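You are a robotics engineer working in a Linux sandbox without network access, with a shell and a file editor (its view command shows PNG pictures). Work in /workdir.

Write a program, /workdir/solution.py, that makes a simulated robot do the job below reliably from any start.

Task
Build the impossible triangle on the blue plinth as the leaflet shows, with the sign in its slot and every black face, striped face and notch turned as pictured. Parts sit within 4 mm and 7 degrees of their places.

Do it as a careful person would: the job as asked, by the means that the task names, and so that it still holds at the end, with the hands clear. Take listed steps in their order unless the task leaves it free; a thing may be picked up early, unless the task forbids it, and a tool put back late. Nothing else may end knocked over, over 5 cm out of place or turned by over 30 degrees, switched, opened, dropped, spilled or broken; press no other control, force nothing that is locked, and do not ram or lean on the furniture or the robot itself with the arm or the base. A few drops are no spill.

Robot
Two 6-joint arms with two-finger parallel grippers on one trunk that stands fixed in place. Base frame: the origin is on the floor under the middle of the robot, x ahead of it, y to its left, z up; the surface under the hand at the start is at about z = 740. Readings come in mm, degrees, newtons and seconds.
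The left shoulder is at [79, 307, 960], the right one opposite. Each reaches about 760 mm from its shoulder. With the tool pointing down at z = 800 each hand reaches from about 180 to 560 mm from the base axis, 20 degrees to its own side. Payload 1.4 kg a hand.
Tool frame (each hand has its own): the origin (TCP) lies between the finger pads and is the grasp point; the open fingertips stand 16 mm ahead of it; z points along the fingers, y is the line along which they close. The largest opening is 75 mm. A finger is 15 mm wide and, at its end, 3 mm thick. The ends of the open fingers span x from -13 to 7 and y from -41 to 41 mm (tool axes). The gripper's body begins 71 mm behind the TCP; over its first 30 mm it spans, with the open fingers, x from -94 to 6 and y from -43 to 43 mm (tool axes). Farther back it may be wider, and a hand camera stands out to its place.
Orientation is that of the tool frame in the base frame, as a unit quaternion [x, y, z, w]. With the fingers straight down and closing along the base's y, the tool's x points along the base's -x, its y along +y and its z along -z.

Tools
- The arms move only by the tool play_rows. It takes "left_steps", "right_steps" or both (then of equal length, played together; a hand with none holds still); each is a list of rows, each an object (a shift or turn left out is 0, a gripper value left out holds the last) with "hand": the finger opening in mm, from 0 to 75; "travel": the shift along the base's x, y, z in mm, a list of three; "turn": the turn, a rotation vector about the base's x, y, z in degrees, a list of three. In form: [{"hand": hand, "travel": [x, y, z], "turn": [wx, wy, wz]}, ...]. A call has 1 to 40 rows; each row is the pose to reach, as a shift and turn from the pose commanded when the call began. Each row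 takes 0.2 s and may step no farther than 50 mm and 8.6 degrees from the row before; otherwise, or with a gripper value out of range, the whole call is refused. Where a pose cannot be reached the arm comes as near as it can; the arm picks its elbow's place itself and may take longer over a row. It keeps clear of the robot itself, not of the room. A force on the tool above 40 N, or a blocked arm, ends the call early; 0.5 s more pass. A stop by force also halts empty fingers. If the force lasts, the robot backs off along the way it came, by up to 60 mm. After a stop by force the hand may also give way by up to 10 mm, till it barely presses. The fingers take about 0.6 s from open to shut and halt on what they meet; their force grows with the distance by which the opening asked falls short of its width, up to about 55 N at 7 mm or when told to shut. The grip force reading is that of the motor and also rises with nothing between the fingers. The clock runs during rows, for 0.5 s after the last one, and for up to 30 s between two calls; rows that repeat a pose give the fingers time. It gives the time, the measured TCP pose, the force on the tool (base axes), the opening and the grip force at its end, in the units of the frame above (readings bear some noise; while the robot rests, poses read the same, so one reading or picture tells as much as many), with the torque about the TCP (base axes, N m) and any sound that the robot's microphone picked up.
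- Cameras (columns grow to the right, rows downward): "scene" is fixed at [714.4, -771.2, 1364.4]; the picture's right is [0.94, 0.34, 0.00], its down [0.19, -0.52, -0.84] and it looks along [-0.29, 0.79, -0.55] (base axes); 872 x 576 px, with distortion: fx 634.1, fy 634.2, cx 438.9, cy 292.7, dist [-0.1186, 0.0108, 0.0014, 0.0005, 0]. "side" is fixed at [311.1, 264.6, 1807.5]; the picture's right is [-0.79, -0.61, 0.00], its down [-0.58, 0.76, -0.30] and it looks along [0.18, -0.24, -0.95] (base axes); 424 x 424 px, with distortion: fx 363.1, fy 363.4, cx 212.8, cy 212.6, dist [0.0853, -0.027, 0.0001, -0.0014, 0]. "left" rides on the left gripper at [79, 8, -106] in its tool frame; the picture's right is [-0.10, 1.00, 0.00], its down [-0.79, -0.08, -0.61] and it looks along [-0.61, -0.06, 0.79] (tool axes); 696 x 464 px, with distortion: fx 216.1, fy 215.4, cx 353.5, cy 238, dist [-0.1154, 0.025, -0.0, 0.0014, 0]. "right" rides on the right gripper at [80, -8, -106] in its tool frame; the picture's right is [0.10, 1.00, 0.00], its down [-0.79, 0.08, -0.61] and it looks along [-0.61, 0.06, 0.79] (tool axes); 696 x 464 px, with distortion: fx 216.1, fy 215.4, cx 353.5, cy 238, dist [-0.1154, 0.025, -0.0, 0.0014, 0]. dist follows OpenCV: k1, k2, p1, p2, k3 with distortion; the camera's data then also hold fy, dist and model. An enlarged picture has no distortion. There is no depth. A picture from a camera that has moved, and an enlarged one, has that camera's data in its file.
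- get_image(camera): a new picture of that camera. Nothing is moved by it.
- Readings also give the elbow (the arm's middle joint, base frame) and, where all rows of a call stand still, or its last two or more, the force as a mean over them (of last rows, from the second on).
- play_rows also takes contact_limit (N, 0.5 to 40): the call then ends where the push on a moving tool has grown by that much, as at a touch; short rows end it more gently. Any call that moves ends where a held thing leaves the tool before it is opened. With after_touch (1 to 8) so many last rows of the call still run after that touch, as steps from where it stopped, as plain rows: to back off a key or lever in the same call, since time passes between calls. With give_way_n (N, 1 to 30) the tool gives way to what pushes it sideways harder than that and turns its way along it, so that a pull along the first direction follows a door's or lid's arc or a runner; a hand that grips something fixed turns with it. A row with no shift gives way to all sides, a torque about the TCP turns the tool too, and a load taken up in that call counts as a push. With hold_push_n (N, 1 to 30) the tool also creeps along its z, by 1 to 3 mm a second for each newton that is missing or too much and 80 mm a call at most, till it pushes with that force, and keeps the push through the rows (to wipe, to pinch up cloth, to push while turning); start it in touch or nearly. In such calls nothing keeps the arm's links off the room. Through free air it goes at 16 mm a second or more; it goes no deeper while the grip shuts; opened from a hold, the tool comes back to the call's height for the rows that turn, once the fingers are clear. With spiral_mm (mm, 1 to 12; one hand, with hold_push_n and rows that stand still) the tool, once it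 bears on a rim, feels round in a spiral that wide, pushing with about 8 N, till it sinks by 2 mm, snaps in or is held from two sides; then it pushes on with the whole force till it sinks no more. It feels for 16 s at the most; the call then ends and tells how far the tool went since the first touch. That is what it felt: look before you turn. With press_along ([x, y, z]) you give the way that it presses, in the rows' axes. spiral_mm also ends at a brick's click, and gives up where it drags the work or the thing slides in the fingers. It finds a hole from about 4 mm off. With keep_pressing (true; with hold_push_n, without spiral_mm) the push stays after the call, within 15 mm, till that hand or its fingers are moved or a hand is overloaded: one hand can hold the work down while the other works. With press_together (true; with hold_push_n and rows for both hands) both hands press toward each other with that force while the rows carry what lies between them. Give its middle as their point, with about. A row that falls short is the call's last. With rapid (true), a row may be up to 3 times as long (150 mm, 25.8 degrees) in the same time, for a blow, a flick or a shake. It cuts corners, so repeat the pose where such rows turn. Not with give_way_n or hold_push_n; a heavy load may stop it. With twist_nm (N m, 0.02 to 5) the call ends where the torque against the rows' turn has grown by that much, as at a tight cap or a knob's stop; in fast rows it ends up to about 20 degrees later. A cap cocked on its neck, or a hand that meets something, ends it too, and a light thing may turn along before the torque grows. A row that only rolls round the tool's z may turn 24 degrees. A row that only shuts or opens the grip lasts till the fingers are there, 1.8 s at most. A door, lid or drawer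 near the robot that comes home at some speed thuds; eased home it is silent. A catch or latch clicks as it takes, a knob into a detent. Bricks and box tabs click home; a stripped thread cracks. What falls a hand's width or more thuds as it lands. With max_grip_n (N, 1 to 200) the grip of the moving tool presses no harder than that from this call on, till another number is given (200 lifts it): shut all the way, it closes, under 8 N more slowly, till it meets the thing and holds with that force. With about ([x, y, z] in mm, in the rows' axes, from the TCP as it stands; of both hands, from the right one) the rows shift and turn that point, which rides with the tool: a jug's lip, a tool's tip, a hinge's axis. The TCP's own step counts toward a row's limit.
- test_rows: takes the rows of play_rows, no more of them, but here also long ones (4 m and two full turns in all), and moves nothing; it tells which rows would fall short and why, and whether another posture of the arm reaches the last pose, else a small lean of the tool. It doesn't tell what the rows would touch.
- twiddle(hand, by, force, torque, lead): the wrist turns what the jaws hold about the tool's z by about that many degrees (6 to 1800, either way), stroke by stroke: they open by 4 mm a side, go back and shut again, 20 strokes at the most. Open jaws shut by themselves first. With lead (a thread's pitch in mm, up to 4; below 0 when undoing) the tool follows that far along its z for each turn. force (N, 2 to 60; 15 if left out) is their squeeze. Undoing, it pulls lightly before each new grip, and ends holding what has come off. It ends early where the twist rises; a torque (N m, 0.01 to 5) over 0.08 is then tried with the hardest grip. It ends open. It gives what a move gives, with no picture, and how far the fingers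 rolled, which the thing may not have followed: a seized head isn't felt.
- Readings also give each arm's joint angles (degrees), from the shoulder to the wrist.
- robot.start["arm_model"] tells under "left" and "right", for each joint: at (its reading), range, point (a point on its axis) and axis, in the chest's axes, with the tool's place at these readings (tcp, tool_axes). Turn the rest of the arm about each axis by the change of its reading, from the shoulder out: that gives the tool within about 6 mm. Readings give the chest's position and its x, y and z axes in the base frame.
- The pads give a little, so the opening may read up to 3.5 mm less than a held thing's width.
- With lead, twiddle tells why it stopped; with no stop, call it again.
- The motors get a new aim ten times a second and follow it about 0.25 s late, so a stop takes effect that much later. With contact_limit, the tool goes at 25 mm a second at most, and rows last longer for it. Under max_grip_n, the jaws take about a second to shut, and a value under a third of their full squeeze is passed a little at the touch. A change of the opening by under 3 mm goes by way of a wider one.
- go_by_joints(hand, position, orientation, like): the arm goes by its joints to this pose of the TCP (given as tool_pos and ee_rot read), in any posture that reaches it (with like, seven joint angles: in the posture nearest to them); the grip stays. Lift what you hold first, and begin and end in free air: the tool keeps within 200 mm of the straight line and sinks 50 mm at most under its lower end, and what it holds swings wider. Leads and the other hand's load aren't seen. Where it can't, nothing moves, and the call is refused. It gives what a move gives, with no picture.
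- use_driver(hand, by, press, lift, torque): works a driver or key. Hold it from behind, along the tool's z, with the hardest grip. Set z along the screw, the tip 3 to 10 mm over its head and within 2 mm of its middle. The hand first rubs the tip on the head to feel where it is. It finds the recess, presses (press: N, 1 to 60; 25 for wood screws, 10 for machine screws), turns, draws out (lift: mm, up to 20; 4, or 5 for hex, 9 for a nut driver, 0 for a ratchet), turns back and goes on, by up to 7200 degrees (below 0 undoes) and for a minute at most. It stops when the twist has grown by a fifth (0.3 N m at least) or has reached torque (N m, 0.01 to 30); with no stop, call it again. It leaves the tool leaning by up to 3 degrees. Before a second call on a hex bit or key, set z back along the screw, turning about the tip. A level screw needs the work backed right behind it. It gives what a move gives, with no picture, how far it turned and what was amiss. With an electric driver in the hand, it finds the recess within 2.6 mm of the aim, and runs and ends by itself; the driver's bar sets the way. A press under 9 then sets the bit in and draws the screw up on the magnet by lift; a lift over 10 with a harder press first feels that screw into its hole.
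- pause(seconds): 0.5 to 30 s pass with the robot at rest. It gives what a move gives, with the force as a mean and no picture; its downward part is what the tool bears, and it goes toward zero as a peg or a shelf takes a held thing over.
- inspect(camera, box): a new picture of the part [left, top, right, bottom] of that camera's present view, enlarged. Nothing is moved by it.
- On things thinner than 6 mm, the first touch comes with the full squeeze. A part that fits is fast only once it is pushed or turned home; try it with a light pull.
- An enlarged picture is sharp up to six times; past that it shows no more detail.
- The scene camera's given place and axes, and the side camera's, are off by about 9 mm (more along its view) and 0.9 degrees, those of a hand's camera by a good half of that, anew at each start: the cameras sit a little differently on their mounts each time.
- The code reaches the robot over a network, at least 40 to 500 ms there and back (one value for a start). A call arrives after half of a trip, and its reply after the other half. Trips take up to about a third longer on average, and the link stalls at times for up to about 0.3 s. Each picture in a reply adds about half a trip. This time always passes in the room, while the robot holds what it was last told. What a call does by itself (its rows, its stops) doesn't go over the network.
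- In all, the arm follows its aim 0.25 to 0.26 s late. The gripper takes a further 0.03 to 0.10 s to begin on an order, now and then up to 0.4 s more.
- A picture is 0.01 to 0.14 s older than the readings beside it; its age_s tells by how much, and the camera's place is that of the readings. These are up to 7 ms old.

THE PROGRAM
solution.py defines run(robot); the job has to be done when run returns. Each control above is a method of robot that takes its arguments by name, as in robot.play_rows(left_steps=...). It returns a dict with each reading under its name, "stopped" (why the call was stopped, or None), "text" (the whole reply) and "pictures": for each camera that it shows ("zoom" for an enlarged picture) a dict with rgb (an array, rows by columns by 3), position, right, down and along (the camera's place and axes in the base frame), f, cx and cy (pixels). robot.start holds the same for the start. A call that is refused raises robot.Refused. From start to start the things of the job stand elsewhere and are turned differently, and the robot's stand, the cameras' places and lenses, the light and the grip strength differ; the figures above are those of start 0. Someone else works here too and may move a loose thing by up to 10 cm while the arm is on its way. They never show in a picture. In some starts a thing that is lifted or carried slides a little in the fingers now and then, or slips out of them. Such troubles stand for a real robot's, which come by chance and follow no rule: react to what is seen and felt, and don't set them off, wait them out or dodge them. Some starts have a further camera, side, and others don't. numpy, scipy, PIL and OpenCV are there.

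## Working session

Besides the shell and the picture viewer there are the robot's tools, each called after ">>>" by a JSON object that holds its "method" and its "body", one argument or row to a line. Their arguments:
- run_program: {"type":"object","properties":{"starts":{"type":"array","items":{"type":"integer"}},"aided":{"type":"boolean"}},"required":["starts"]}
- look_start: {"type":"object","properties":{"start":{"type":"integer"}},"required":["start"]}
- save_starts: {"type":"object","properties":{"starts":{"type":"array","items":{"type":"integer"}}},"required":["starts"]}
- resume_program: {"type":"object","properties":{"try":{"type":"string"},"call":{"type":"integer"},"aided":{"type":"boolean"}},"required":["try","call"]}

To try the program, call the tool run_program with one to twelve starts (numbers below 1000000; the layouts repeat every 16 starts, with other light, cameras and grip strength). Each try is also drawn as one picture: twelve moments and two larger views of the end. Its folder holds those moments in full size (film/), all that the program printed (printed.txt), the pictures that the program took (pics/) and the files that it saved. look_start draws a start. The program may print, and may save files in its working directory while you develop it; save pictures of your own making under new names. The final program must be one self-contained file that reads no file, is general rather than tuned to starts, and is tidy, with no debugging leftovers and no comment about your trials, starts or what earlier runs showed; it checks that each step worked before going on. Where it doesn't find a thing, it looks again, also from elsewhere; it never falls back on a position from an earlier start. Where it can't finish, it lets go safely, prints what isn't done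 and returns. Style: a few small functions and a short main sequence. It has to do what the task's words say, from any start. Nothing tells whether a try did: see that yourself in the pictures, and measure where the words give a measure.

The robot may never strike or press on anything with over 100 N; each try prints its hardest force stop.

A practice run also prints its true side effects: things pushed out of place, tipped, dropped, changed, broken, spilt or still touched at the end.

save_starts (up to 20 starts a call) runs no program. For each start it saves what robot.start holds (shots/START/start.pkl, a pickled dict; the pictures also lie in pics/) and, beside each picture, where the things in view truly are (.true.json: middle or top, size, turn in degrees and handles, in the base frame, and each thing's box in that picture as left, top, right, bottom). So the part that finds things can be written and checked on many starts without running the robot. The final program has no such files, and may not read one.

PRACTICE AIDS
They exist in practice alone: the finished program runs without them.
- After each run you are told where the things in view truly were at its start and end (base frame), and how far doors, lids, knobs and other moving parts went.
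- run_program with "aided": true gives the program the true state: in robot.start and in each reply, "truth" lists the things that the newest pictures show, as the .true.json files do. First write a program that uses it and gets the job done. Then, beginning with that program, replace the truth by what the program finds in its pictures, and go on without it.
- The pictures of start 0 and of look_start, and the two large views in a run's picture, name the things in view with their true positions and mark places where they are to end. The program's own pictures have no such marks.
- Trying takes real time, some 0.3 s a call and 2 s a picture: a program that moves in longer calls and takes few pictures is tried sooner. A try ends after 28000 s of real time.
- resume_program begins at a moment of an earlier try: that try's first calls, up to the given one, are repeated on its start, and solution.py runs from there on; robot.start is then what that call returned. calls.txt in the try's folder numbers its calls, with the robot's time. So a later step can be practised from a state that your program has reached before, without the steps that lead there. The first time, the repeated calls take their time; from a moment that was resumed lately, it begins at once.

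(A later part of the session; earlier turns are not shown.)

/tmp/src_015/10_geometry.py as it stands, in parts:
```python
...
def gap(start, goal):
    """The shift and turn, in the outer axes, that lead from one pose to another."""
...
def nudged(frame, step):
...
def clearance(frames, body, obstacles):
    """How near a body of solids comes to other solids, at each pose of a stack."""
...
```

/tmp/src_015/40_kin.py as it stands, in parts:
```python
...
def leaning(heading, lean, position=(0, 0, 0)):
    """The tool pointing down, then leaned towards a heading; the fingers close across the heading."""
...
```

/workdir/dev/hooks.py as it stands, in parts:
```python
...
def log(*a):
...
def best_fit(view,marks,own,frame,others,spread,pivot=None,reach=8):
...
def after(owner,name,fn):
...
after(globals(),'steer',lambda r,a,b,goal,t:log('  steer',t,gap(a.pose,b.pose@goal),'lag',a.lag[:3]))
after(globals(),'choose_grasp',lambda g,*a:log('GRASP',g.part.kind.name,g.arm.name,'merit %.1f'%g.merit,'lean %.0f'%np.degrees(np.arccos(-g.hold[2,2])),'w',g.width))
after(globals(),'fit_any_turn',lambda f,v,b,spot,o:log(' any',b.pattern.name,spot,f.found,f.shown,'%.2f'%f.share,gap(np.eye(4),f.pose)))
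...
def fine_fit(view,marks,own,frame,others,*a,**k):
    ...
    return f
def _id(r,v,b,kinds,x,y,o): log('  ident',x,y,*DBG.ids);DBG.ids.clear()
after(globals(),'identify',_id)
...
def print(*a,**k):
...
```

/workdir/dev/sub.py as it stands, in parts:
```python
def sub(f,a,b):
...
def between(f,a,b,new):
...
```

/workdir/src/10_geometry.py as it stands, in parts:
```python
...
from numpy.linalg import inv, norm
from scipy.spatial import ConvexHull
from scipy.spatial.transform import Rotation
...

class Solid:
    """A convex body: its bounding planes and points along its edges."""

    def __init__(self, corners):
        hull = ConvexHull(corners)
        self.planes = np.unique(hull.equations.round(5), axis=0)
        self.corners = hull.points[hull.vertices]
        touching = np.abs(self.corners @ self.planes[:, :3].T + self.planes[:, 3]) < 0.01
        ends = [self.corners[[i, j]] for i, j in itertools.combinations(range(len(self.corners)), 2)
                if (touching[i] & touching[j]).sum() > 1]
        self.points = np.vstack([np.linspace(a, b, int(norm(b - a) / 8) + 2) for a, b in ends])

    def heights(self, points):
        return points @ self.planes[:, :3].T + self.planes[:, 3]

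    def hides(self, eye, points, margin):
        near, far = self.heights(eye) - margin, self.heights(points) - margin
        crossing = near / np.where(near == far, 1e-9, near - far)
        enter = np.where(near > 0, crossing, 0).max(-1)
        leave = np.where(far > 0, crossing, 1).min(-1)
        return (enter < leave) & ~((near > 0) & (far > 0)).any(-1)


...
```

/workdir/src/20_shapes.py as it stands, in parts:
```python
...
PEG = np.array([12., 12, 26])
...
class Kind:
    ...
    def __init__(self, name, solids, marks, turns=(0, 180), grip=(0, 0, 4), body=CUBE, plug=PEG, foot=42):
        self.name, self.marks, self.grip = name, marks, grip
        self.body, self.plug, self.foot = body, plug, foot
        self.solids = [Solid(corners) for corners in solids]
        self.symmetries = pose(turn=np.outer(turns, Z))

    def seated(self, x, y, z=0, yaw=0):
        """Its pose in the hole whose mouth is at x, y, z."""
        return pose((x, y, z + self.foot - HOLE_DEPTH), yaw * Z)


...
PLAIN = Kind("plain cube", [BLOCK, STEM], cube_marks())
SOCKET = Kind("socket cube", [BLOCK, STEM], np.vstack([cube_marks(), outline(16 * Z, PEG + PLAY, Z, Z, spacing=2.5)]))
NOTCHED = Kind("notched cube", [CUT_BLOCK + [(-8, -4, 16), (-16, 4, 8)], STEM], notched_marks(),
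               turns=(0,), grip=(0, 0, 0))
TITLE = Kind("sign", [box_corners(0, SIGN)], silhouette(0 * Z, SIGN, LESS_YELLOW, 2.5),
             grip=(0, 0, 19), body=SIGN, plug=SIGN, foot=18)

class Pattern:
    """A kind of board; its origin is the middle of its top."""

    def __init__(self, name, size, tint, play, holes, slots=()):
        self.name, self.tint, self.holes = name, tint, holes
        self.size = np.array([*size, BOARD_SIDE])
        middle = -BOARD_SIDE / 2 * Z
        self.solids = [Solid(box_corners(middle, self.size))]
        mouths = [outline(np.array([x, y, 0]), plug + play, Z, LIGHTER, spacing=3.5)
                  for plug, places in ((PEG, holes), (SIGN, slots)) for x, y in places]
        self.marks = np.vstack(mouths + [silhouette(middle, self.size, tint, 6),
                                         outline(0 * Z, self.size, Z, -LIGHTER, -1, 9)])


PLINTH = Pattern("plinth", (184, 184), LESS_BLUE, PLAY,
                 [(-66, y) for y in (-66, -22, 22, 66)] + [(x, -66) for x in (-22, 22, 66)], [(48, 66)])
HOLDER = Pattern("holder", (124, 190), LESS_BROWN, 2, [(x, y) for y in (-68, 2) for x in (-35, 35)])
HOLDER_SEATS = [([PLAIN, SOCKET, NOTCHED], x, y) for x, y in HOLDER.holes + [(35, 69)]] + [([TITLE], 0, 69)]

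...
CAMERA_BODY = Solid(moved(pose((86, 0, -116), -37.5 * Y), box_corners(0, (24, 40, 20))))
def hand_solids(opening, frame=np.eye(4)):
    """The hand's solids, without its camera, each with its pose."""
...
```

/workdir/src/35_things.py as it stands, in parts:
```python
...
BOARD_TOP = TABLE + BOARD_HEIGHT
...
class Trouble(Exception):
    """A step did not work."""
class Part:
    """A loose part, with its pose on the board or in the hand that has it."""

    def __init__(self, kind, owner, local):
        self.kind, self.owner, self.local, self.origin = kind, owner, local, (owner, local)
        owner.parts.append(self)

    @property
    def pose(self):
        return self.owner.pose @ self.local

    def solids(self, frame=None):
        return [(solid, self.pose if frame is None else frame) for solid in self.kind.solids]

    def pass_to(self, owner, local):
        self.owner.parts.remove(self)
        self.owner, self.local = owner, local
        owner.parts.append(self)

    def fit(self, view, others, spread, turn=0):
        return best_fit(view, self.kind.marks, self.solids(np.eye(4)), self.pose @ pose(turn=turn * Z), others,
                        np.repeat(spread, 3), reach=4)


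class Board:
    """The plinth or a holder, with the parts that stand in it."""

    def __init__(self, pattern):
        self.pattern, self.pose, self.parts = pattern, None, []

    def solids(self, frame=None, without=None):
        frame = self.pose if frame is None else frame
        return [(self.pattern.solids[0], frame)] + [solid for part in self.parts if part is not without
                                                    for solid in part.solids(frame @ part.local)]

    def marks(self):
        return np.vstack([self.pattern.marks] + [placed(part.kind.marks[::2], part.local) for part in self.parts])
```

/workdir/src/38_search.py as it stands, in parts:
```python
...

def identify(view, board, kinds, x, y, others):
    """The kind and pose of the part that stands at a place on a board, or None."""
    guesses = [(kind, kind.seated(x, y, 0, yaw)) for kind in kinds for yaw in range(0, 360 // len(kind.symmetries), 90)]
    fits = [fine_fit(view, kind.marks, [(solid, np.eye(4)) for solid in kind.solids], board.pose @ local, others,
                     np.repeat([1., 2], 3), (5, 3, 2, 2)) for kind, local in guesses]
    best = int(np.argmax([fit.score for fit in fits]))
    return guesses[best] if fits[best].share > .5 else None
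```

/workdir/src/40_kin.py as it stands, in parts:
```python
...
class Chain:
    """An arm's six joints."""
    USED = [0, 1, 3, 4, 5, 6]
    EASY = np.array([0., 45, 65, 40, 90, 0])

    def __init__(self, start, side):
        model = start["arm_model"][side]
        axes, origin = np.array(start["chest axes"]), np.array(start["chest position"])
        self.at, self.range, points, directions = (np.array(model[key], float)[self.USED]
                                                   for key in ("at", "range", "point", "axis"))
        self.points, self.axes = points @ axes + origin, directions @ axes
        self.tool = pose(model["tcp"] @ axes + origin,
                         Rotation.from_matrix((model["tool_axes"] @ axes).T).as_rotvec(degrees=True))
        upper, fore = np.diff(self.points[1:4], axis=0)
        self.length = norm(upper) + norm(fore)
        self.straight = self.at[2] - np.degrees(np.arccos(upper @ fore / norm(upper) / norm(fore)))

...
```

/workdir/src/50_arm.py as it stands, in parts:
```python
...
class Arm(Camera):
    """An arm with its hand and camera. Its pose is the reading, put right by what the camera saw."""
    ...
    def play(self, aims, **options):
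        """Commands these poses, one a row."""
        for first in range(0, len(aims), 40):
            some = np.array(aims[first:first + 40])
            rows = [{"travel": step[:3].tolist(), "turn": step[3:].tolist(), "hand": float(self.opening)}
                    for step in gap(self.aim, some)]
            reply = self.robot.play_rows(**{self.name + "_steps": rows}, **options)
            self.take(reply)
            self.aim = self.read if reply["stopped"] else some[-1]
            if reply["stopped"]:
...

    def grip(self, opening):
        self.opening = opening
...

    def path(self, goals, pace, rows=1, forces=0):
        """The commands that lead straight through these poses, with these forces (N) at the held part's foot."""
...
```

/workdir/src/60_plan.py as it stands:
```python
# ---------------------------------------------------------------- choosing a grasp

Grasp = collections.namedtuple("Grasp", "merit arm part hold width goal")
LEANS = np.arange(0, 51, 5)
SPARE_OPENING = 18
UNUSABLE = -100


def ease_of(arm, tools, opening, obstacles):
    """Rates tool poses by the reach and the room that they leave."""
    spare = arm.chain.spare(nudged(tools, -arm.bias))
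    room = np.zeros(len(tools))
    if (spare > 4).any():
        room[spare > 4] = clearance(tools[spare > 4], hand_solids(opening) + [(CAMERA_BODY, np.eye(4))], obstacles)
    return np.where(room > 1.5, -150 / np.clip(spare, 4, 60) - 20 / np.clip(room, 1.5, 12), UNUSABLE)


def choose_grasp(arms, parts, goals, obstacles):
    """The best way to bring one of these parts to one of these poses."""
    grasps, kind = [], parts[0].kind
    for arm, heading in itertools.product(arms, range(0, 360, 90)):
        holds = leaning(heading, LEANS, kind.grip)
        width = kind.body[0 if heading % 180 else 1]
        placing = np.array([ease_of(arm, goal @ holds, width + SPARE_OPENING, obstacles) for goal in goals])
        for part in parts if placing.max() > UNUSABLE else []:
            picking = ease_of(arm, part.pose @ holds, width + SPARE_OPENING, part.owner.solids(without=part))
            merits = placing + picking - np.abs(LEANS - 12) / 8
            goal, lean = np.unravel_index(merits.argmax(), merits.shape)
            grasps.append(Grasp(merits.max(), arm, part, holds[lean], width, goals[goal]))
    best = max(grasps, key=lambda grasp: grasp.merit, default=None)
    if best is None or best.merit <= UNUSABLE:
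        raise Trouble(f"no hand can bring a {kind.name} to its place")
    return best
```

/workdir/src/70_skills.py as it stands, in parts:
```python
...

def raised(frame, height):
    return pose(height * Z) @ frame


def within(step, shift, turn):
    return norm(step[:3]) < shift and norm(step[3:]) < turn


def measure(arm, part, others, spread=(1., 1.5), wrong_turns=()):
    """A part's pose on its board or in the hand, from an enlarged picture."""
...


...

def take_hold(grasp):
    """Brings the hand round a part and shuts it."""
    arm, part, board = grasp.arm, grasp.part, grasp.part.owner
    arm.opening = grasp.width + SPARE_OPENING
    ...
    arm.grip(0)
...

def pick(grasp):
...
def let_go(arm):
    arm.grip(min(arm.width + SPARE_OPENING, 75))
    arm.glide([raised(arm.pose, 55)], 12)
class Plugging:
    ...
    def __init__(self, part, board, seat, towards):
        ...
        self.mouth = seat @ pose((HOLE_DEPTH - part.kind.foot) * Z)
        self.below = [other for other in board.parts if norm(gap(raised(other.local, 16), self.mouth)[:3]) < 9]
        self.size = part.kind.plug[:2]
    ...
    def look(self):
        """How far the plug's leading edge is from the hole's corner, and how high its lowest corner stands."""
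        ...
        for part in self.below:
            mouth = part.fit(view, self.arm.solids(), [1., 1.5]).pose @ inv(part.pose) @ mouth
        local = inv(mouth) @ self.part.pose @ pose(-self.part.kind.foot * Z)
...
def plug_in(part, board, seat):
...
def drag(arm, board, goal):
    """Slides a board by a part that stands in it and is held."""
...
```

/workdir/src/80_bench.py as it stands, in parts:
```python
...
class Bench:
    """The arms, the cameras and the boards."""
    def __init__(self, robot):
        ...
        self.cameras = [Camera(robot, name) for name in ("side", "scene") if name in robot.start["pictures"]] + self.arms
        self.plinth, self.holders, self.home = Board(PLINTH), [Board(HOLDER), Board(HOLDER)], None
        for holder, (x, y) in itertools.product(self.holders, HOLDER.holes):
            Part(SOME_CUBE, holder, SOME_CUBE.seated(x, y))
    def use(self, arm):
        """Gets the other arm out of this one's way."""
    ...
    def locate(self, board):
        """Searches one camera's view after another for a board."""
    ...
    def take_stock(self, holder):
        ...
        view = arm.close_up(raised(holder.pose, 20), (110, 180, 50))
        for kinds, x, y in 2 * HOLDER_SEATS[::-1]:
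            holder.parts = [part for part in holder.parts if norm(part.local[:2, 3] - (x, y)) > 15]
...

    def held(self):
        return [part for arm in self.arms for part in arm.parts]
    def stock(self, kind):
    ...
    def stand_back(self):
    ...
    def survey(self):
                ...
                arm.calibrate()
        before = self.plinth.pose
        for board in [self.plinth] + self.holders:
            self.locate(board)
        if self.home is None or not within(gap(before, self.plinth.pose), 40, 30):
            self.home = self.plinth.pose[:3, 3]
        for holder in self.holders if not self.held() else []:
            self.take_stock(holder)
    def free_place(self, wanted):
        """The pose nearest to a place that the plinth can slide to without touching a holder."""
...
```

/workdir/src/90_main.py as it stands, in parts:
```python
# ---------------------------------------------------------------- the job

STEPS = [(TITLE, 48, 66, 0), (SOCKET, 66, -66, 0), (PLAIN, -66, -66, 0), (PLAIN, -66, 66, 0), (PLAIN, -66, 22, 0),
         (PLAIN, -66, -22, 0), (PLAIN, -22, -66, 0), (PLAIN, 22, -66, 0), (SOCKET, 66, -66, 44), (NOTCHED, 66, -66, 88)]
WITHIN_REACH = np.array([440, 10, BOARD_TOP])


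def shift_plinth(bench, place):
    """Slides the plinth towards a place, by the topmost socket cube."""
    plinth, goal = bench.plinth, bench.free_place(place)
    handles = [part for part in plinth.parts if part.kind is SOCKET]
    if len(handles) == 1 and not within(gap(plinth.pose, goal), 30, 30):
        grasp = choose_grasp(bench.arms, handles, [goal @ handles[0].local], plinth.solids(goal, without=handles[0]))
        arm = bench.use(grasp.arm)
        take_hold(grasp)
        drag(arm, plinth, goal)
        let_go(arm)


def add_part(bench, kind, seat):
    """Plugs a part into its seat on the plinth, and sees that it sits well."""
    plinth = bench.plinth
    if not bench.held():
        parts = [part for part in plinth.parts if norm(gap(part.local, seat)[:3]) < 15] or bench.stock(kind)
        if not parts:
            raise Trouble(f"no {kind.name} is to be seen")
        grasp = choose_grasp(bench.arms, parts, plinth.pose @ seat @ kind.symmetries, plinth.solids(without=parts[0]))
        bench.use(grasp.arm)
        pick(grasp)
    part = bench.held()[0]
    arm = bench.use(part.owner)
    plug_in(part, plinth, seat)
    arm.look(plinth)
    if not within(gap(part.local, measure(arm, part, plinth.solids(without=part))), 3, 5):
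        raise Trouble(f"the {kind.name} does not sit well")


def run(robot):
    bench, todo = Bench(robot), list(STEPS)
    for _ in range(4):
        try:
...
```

```bash
cd /workdir; cat > /tmp/e.py <<'E'
import sys;sys.path.insert(0,'dev')
from sub import *
sub('src/10_geometry.py','from scipy.spatial import ConvexHull','from scipy.optimize import linear_sum_assignment\nfrom scipy.spatial import ConvexHull')
sub('src/10_geometry.py','class Solid:','''def raised(frame, height):
    return pose(height * Z) @ frame


def within(step, shift, turn):
    return norm(step[:3]) < shift and norm(step[3:]) < turn


class Solid:''')
between('src/70_skills.py','def raised','def measure','')
sub('src/20_shapes.py','HOLDER_SEATS = [([PLAIN, SOCKET, NOTCHED], x, y) for x, y in HOLDER.holes + [(35, 69)]] + [([TITLE], 0, 69)]',
 'HOLDER_SEATS = [[(TITLE, 0, 69), (PLAIN, 35, 69)]] + [[(kind, x, y) for kind in (PLAIN, SOCKET, NOTCHED)]\n                                                      for x, y in HOLDER.holes]')
between('src/38_search.py','def identify',None,'''def identify(view, board, choices, others):
    """The kind and pose of the part that stands on a board, out of some kinds with their places; or None."""
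    guesses = [(kind, kind.seated(x, y, 0, yaw)) for kind, x, y in choices for yaw in kind.yaws]
    fits = [fine_fit(view, kind.marks, [(solid, np.eye(4)) for solid in kind.solids], board.pose @ local, others,
                     np.repeat([1., 2], 3), (5, 3, 2, 2)) for kind, local in guesses]
    best = int(np.argmax([fit.score for fit in fits]))
    return guesses[best] if fits[best].score > 12 else None
''')
sub('src/20_shapes.py','''        self.symmetries = pose(turn=np.outer(turns, Z))
''','''        self.symmetries, self.yaws = pose(turn=np.outer(turns, Z)), range(0, 360 // len(turns), 90)
''')
between('src/35_things.py','    def __init__(self, kind, owner, local):','    @property','''    def __init__(self, kind, owner, local):
        self.kind, self.owner, self.local, self.grasp = kind, owner, local, None
        owner.parts.append(self)

''')
between('src/35_things.py','    def fit(self','class Board','''    def fit(self, view, others, spread, turn=0):
        pivot = (self.owner.pose @ (self.local[:, 3] * [1, 1, 0, 1]))[:3]
        return best_fit(view, self.kind.marks, self.solids(np.eye(4)), self.pose @ pose(turn=turn * Z), others,
                        np.repeat(spread, 3), pivot, reach=4)


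''')
sub('src/40_kin.py','''        self.points, self.axes = points @''','''        self.range += (self.MARGIN, -self.MARGIN)
        self.points, self.axes = points @''')
sub('src/40_kin.py','''    EASY = np''','''    MARGIN = 3
    EASY = np''')
between('src/50_arm.py','            self.aim = self.read if reply','    def grip','''            stopped = reply["stopped"] or any("out of reach" in key for key in reply) and "out of reach"
            self.aim = self.read if stopped else some[-1]
            if stopped:
                raise Trouble(f"the {self.name} arm was stopped: {stopped}")

''')
open('src/60_plan.py','w').write('''# ---------------------------------------------------------------- choosing a grasp

Grasp = collections.namedtuple("Grasp", "choice arm part hold width")
HEADINGS = np.arange(0, 360, 90)
LEANS = np.arange(0, 51, 5)
SPARE_OPENING = 18
AWKWARD, UNUSABLE = -20, -100


def ease_of(arm, tools, opening, obstacles):
    """Rates tool poses by the reach and the room that they leave."""
    spare = arm.chain.spare(nudged(np.vstack([tools, raised(tools, 55)]), -arm.bias)).reshape(2, -1).min(0)
    room = np.zeros(len(tools))
    if (spare > 4).any():
        room[spare > 4] = clearance(tools[spare > 4], hand_solids(opening) + [(CAMERA_BODY, np.eye(4))], obstacles)
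    return np.where(room > 1.5, -130 / np.clip(spare, 4, 60) - 20 / np.clip(room, 1.5, 12), UNUSABLE)


def ratings(arms, kind, frames, obstacles):
    """Rates the holds on a part at the best of these poses, by arm, heading and lean."""
    return np.max([[[ease_of(arm, frame @ leaning(heading, LEANS, kind.grip), kind.width(heading) + SPARE_OPENING, obstacles)
                     for heading in HEADINGS] for arm in arms] for frame in frames], 0) - np.abs(LEANS - 12) / 16


def picking_ratings(arms, part):
    if part.owner not in arms:
        return ratings(arms, part.kind, [part.pose], part.owner.solids(without=part))
    result = np.full((len(arms), len(HEADINGS), len(LEANS)), UNUSABLE)
    result[part.grasp.choice] = 0
    return result


def best_grasp(arms, part, merits):
    if merits.max() <= UNUSABLE:
        raise Trouble(f"no hand can bring the {part.kind.name} to its place")
    arm, heading, lean = choice = np.unravel_index(merits.argmax(), merits.shape)
    return Grasp(choice, arms[arm], part, leaning(HEADINGS[heading], LEANS[lean], part.kind.grip),
                 part.kind.width(HEADINGS[heading]))


def detours(arms, part, holders):
    """The free holes of the holders, each with the ratings of the holds on a part that stands there."""
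    for holder, (x, y), yaw in itertools.product(holders, HOLDER.holes if part.kind.plug is PEG else [], part.kind.yaws):
        seat = part.kind.seated(x, y, 0, yaw)
        if set(holder.parts_at(seat)) <= {part}:
            yield ratings(arms, part.kind, holder.pose @ seat @ part.kind.symmetries, holder.solids(without=part)), holder, seat


def plan_move(bench, parts, todo):
    """The grasp on one of these parts that suits the next step and leaves good ones for the later steps;
    and where that part goes: to the plinth, or to a holder to be taken anew."""
    arms, plinth, (kind, seat) = bench.arms, bench.plinth, STEPS[todo[0]]
    built = [[(solid, plinth.pose @ at) for solid in other.solids] for other, at in STEPS]
    placing = [ratings(arms, kind, plinth.pose @ STEPS[step].seat @ kind.symmetries, sum(built[:step], plinth.solids()[:1]))
               for step in todo if STEPS[step].kind is kind][:len(parts)]
    picking = [picking_ratings(arms, part) for part in parts]
    merits = np.array(placing)[:, None] + picking
    merits -= bench.troubles * RANDOM.uniform(0, 3, merits.shape[:-1] + (1,))
    best = linear_sum_assignment(merits.max((2, 3, 4)).clip(1.5 * AWKWARD), maximize=True)[1][0]
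    routes = [(merits[0, best], plinth, seat)]
    if merits[0, best].max() < AWKWARD:
        routes += [(picking[best] + there + (there + placing[0]).max(), *hole)
                   for there, *hole in detours(arms, parts[best], bench.holders)]
    merits, board, seat = max(routes, key=lambda route: route[0].max())
    return best_grasp(arms, parts[best], merits), board, seat
''')
sub('src/20_shapes.py','''    def seated(self''','''    def width(self, heading):
        return self.body[0 if heading % 180 else 1]

    def seated(self''')
sub('src/20_shapes.py','''

class Pattern:''','''
Step = collections.namedtuple("Step", "kind seat")
STEPS = [Step(kind, kind.seated(*place)) for kind, *place in (
    (TITLE, 48, 66), (SOCKET, 66, -66), (PLAIN, -66, -66), (PLAIN, -66, 66), (PLAIN, -66, 22), (PLAIN, -66, -22),
    (PLAIN, -22, -66), (PLAIN, 22, -66), (SOCKET, 66, -66, 44), (NOTCHED, 66, -66, 88))]


class Pattern:''')
sub('src/35_things.py','''    def marks(self):''','''    def parts_at(self, seat):
        return [part for part in self.parts if norm(gap(part.local, seat)[:3]) < 20]

    def marks(self):''')
sub('src/70_skills.py','''[other for other in board.parts if norm(gap(raised(other.local, 16), self.mouth)[:3]) < 9]''','board.parts_at(raised(self.mouth, -16))')
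sub('src/70_skills.py','self.arm.solids(), [1., 1.5]).pose','self.arm.solids(), [.8, 3.5]).pose')
sub('src/70_skills.py','spread=(1., 1.5)','spread=(1., 2.5)')
sub('src/70_skills.py','''    take_hold(grasp)
    part.pass_to''','''    take_hold(grasp)
    part.grasp = grasp
    part.pass_to''')
sub('src/70_skills.py','''    arm.grip(min(arm.width + SPARE_OPENING, 75))''','''    crowded = arm.pose[2, 3] < BOARD_TOP + 50
    arm.grip(min(arm.width + SPARE_OPENING, 75) if crowded else 75)''')
between('src/80_bench.py','        for kinds, x, y in 2 *','    def held','''        for choices in 2 * HOLDER_SEATS:
            standing = [part for kind, x, y in choices for part in holder.parts_at(kind.seated(x, y))]
            holder.parts = [part for part in holder.parts if part not in standing]
            found = identify(view, holder, choices, arm.solids() + holder.solids())
            if found:
                Part(found[0], holder, found[1])

''')
between('src/80_bench.py','        before = self.plinth.pose','        for holder in self.holders if not','''        for board in [self.plinth] + self.holders:
            self.locate(board)
        if self.home is None:
            self.home = self.plinth.pose[:3, 3]
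''')
sub('src/80_bench.py','''        self.plinth, self.holders, self.home = Board(PLINTH), [Board(HOLDER), Board(HOLDER)], None
''','''        self.plinth, self.holders = Board(PLINTH), [Board(HOLDER), Board(HOLDER)]
        self.home, self.troubles = None, 0
''')
open('src/90_main.py','w').write('''# ---------------------------------------------------------------- the job

WITHIN_REACH = np.array([440, 10, BOARD_TOP])
TRIES_A_STEP = 6


def shift_plinth(bench, place):
    """Slides the plinth towards a place by its socket cube, as long as no tower stands on that."""
    plinth, goal = bench.plinth, bench.free_place(place)
    handles = [part for part in plinth.parts if part.kind is SOCKET]
    if len(handles) == 1 and not within(gap(plinth.pose, goal), 30, 30):
        there = ratings(bench.arms, SOCKET, [goal @ handles[0].local], plinth.solids(goal, without=handles[0]))
        grasp = best_grasp(bench.arms, handles[0], picking_ratings(bench.arms, handles[0]) + there)
        arm = bench.use(grasp.arm)
        take_hold(grasp)
        drag(arm, plinth, goal)
        let_go(arm)


def add_part(bench, todo):
    """Brings the part for the next step into its seat on the plinth, and sees that it sits well."""
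    plinth, board, step = bench.plinth, None, STEPS[todo[0]]
    while board is not plinth:
        parts = bench.held() or plinth.parts_at(step.seat) or bench.stock(step.kind)
        if not parts:
            raise Trouble(f"no {step.kind.name} is to be seen")
        grasp, board, seat = plan_move(bench, parts, todo)
        arm, part = bench.use(grasp.arm), grasp.part
        if not arm.parts:
            pick(grasp)
        plug_in(part, board, seat)
    arm.look(plinth)
    if not within(gap(part.local, measure(arm, part, plinth.solids(without=part))), 3, 5):
        raise Trouble(f"the {part.kind.name} does not sit well")


def build(bench, todo):
    bench.survey()
    while todo:
        if not bench.held():
            shift_plinth(bench, WITHIN_REACH if STEPS[todo[0]].kind is PLAIN else bench.home)
        add_part(bench, todo)
        todo.pop(0)
        bench.troubles = 0


def run(robot):
    bench, todo = Bench(robot), list(range(len(STEPS)))
    while todo and bench.troubles < TRIES_A_STEP:
        try:
            build(bench, todo)
        except (Trouble, robot.Refused) as trouble:
            print("Looking again:", trouble)
            bench.troubles += 1
    bench.stand_back()
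''')
sub('dev/hooks.py',"""after(globals(),'choose_grasp',lambda g,*a:log('GRASP',g.part.kind.name,g.arm.name,'merit %.1f'%g.merit,'lean %.0f'%np.degrees(np.arccos(-g.hold[2,2])),'w',g.width))""",
"""after(globals(),'best_grasp',lambda g,arms,part,m:log('GRASP',g.part.kind.name,g.arm.name,'merit %.1f'%m.max(),'head',90*g.choice[1],'lean',5*g.choice[2],'w',g.width))
after(globals(),'plan_move',lambda r,b,*a:r[1] is b.plinth or log('DETOUR',gap(np.eye(4),r[1].pose@r[2])))
_grip=Arm.grip
def _g(a,o):
    r=a.read;_grip(a,o)
    if o: log('  opened',gap(r,a.read))
Arm.grip=_g""")
sub('dev/hooks.py',"def _id(r,v,b,kinds,x,y,o): log('  ident',x,y,","def _id(r,v,b,c,o): log('  ident',*c[0][1:],")
E
python3 /tmp/e.py; dev/build.sh dev/hooks.py; cat > dev/M <<'E'
#!/bin/bash
# summary of mock runs
for s in "$@"; do echo -n "$s: "; grep -E "GRASP|DETOUR|PRINT|Error" /tmp/mock$s/log.txt | sed -E 's/.*GRASP (..).* (l|r)[a-z]+ merit -([0-9]+).*lean ([0-9]+).*/\1\2\3\/\4/; s/.*DETOUR.*/D/; s/.*ran to end.*cpu/cpu/; s/.*PRINT Looking again: (.{20}).*/[\1]/' | tr '\n' ' '; echo; done
E
chmod +x dev/M; (python3 dev/mock.py 0 1 2 3 4 5 6 7 >/dev/null & python3 dev/mock.py 8 9 10 11 12 13 14 15 >/dev/null; wait); dev/M $(seq 0 15)
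```

```text
1119 lines
0: sir17/35 sol9/20 sol9/25 pll9/15 pll10/30 pll11/25 pll11/15 plr11/30 plr11/25 sor10/25 sor10/25 nor23/30 D nor11/30 cpu 18 
1: sir16/25 sor10/25 sol9/20 pll10/25 plr11/30 pll11/35 pll10/30 pll10/30 plr12/20 sor10/35 sol10/25 nor15/30 cpu 31 
2: sir16/50 sol10/20 sor9/25 pll10/15 pll10/35 pll10/30 pll10/25 plr10/30 plr10/25 sor10/30 sor10/35 nor12/35 cpu 45 
3: sir16/40 sol11/25 sor10/25 pll9/15 pll11/30 pll10/30 pll11/15 plr10/30 plr10/20 sor10/30 sor10/25 nor13/30 cpu 58 
4: sir19/35 sol10/20 sor9/25 pll9/15 pll10/30 pll10/30 pll10/20 plr11/25 plr11/15 sor10/25 sor10/25 nor15/25 cpu 72 
5: sir16/35 sor10/15 sor9/25 pll11/20 pll10/35 pll11/30 pll9/25 plr11/25 plr10/15 sor10/25 sol10/35 nor23/15 D nor13/25 cpu 89 
6: sir22/20 sor9/25 sol9/20 pll9/15 plr12/30 pll10/30 pll10/30 pll10/25 plr13/15 sor10/30 sol10/25 nor19/20 cpu 102 
7: sir18/25 sol10/25 sol9/20 pll11/35 pll11/35 pll10/30 pll10/20 pll10/25 plr12/15 sor10/35 sol11/45 nor24/5 D nol13/45 cpu 119 
8: sir15/35 sor10/25 sol9/20 pll10/20 plr11/35 pll10/35 pll10/25 pll12/25 plr10/20 sor10/25 sol10/25 nor11/30 cpu 15 
9: sir15/45 sor9/25 sol9/25 pll10/20 pll10/35 pll11/30 pll10/25 plr10/30 plr10/25 sor10/25 sol10/25 nor23/20 D nor12/30 cpu 31 
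10: sir16/45 sol10/25 sol10/25 pll10/15 pll10/30 pll12/30 pll9/20 plr10/30 plr11/20 sor10/30 sor11/35 nor14/30 cpu 45 
11: sir15/40 sor11/20 sol9/25 pll9/15 pll10/30 pll10/30 pll10/20 plr12/25 plr10/15 sor10/30 sol10/25 nor22/15 D nol12/45 cpu 61 
12: sir15/35 sor9/20 sor9/25 pll10/20 pll12/35 pll12/40 pll10/25 plr10/25 plr10/20 sor10/25 sol10/35 nor20/40 cpu 77 
13: sir22/50 sol10/20 sol9/25 pll9/20 pll11/35 pll10/30 pll10/20 plr11/30 plr11/25 sor10/30 sor10/35 nor24/20 D nor12/30 cpu 94 
14: sir16/30 sor10/25 sol10/25 pll10/20 plr11/30 pll10/35 pll10/25 pll11/30 plr11/15 sor10/30 sol10/35 nor14/30 cpu 107 
15: sir18/35 sor9/25 sol9/20 pll9/20 pll10/35 pll10/30 pll10/30 plr11/30 plr11/15 sor10/25 sol10/35 nor23/15 D nor12/30 cpu 124 
```

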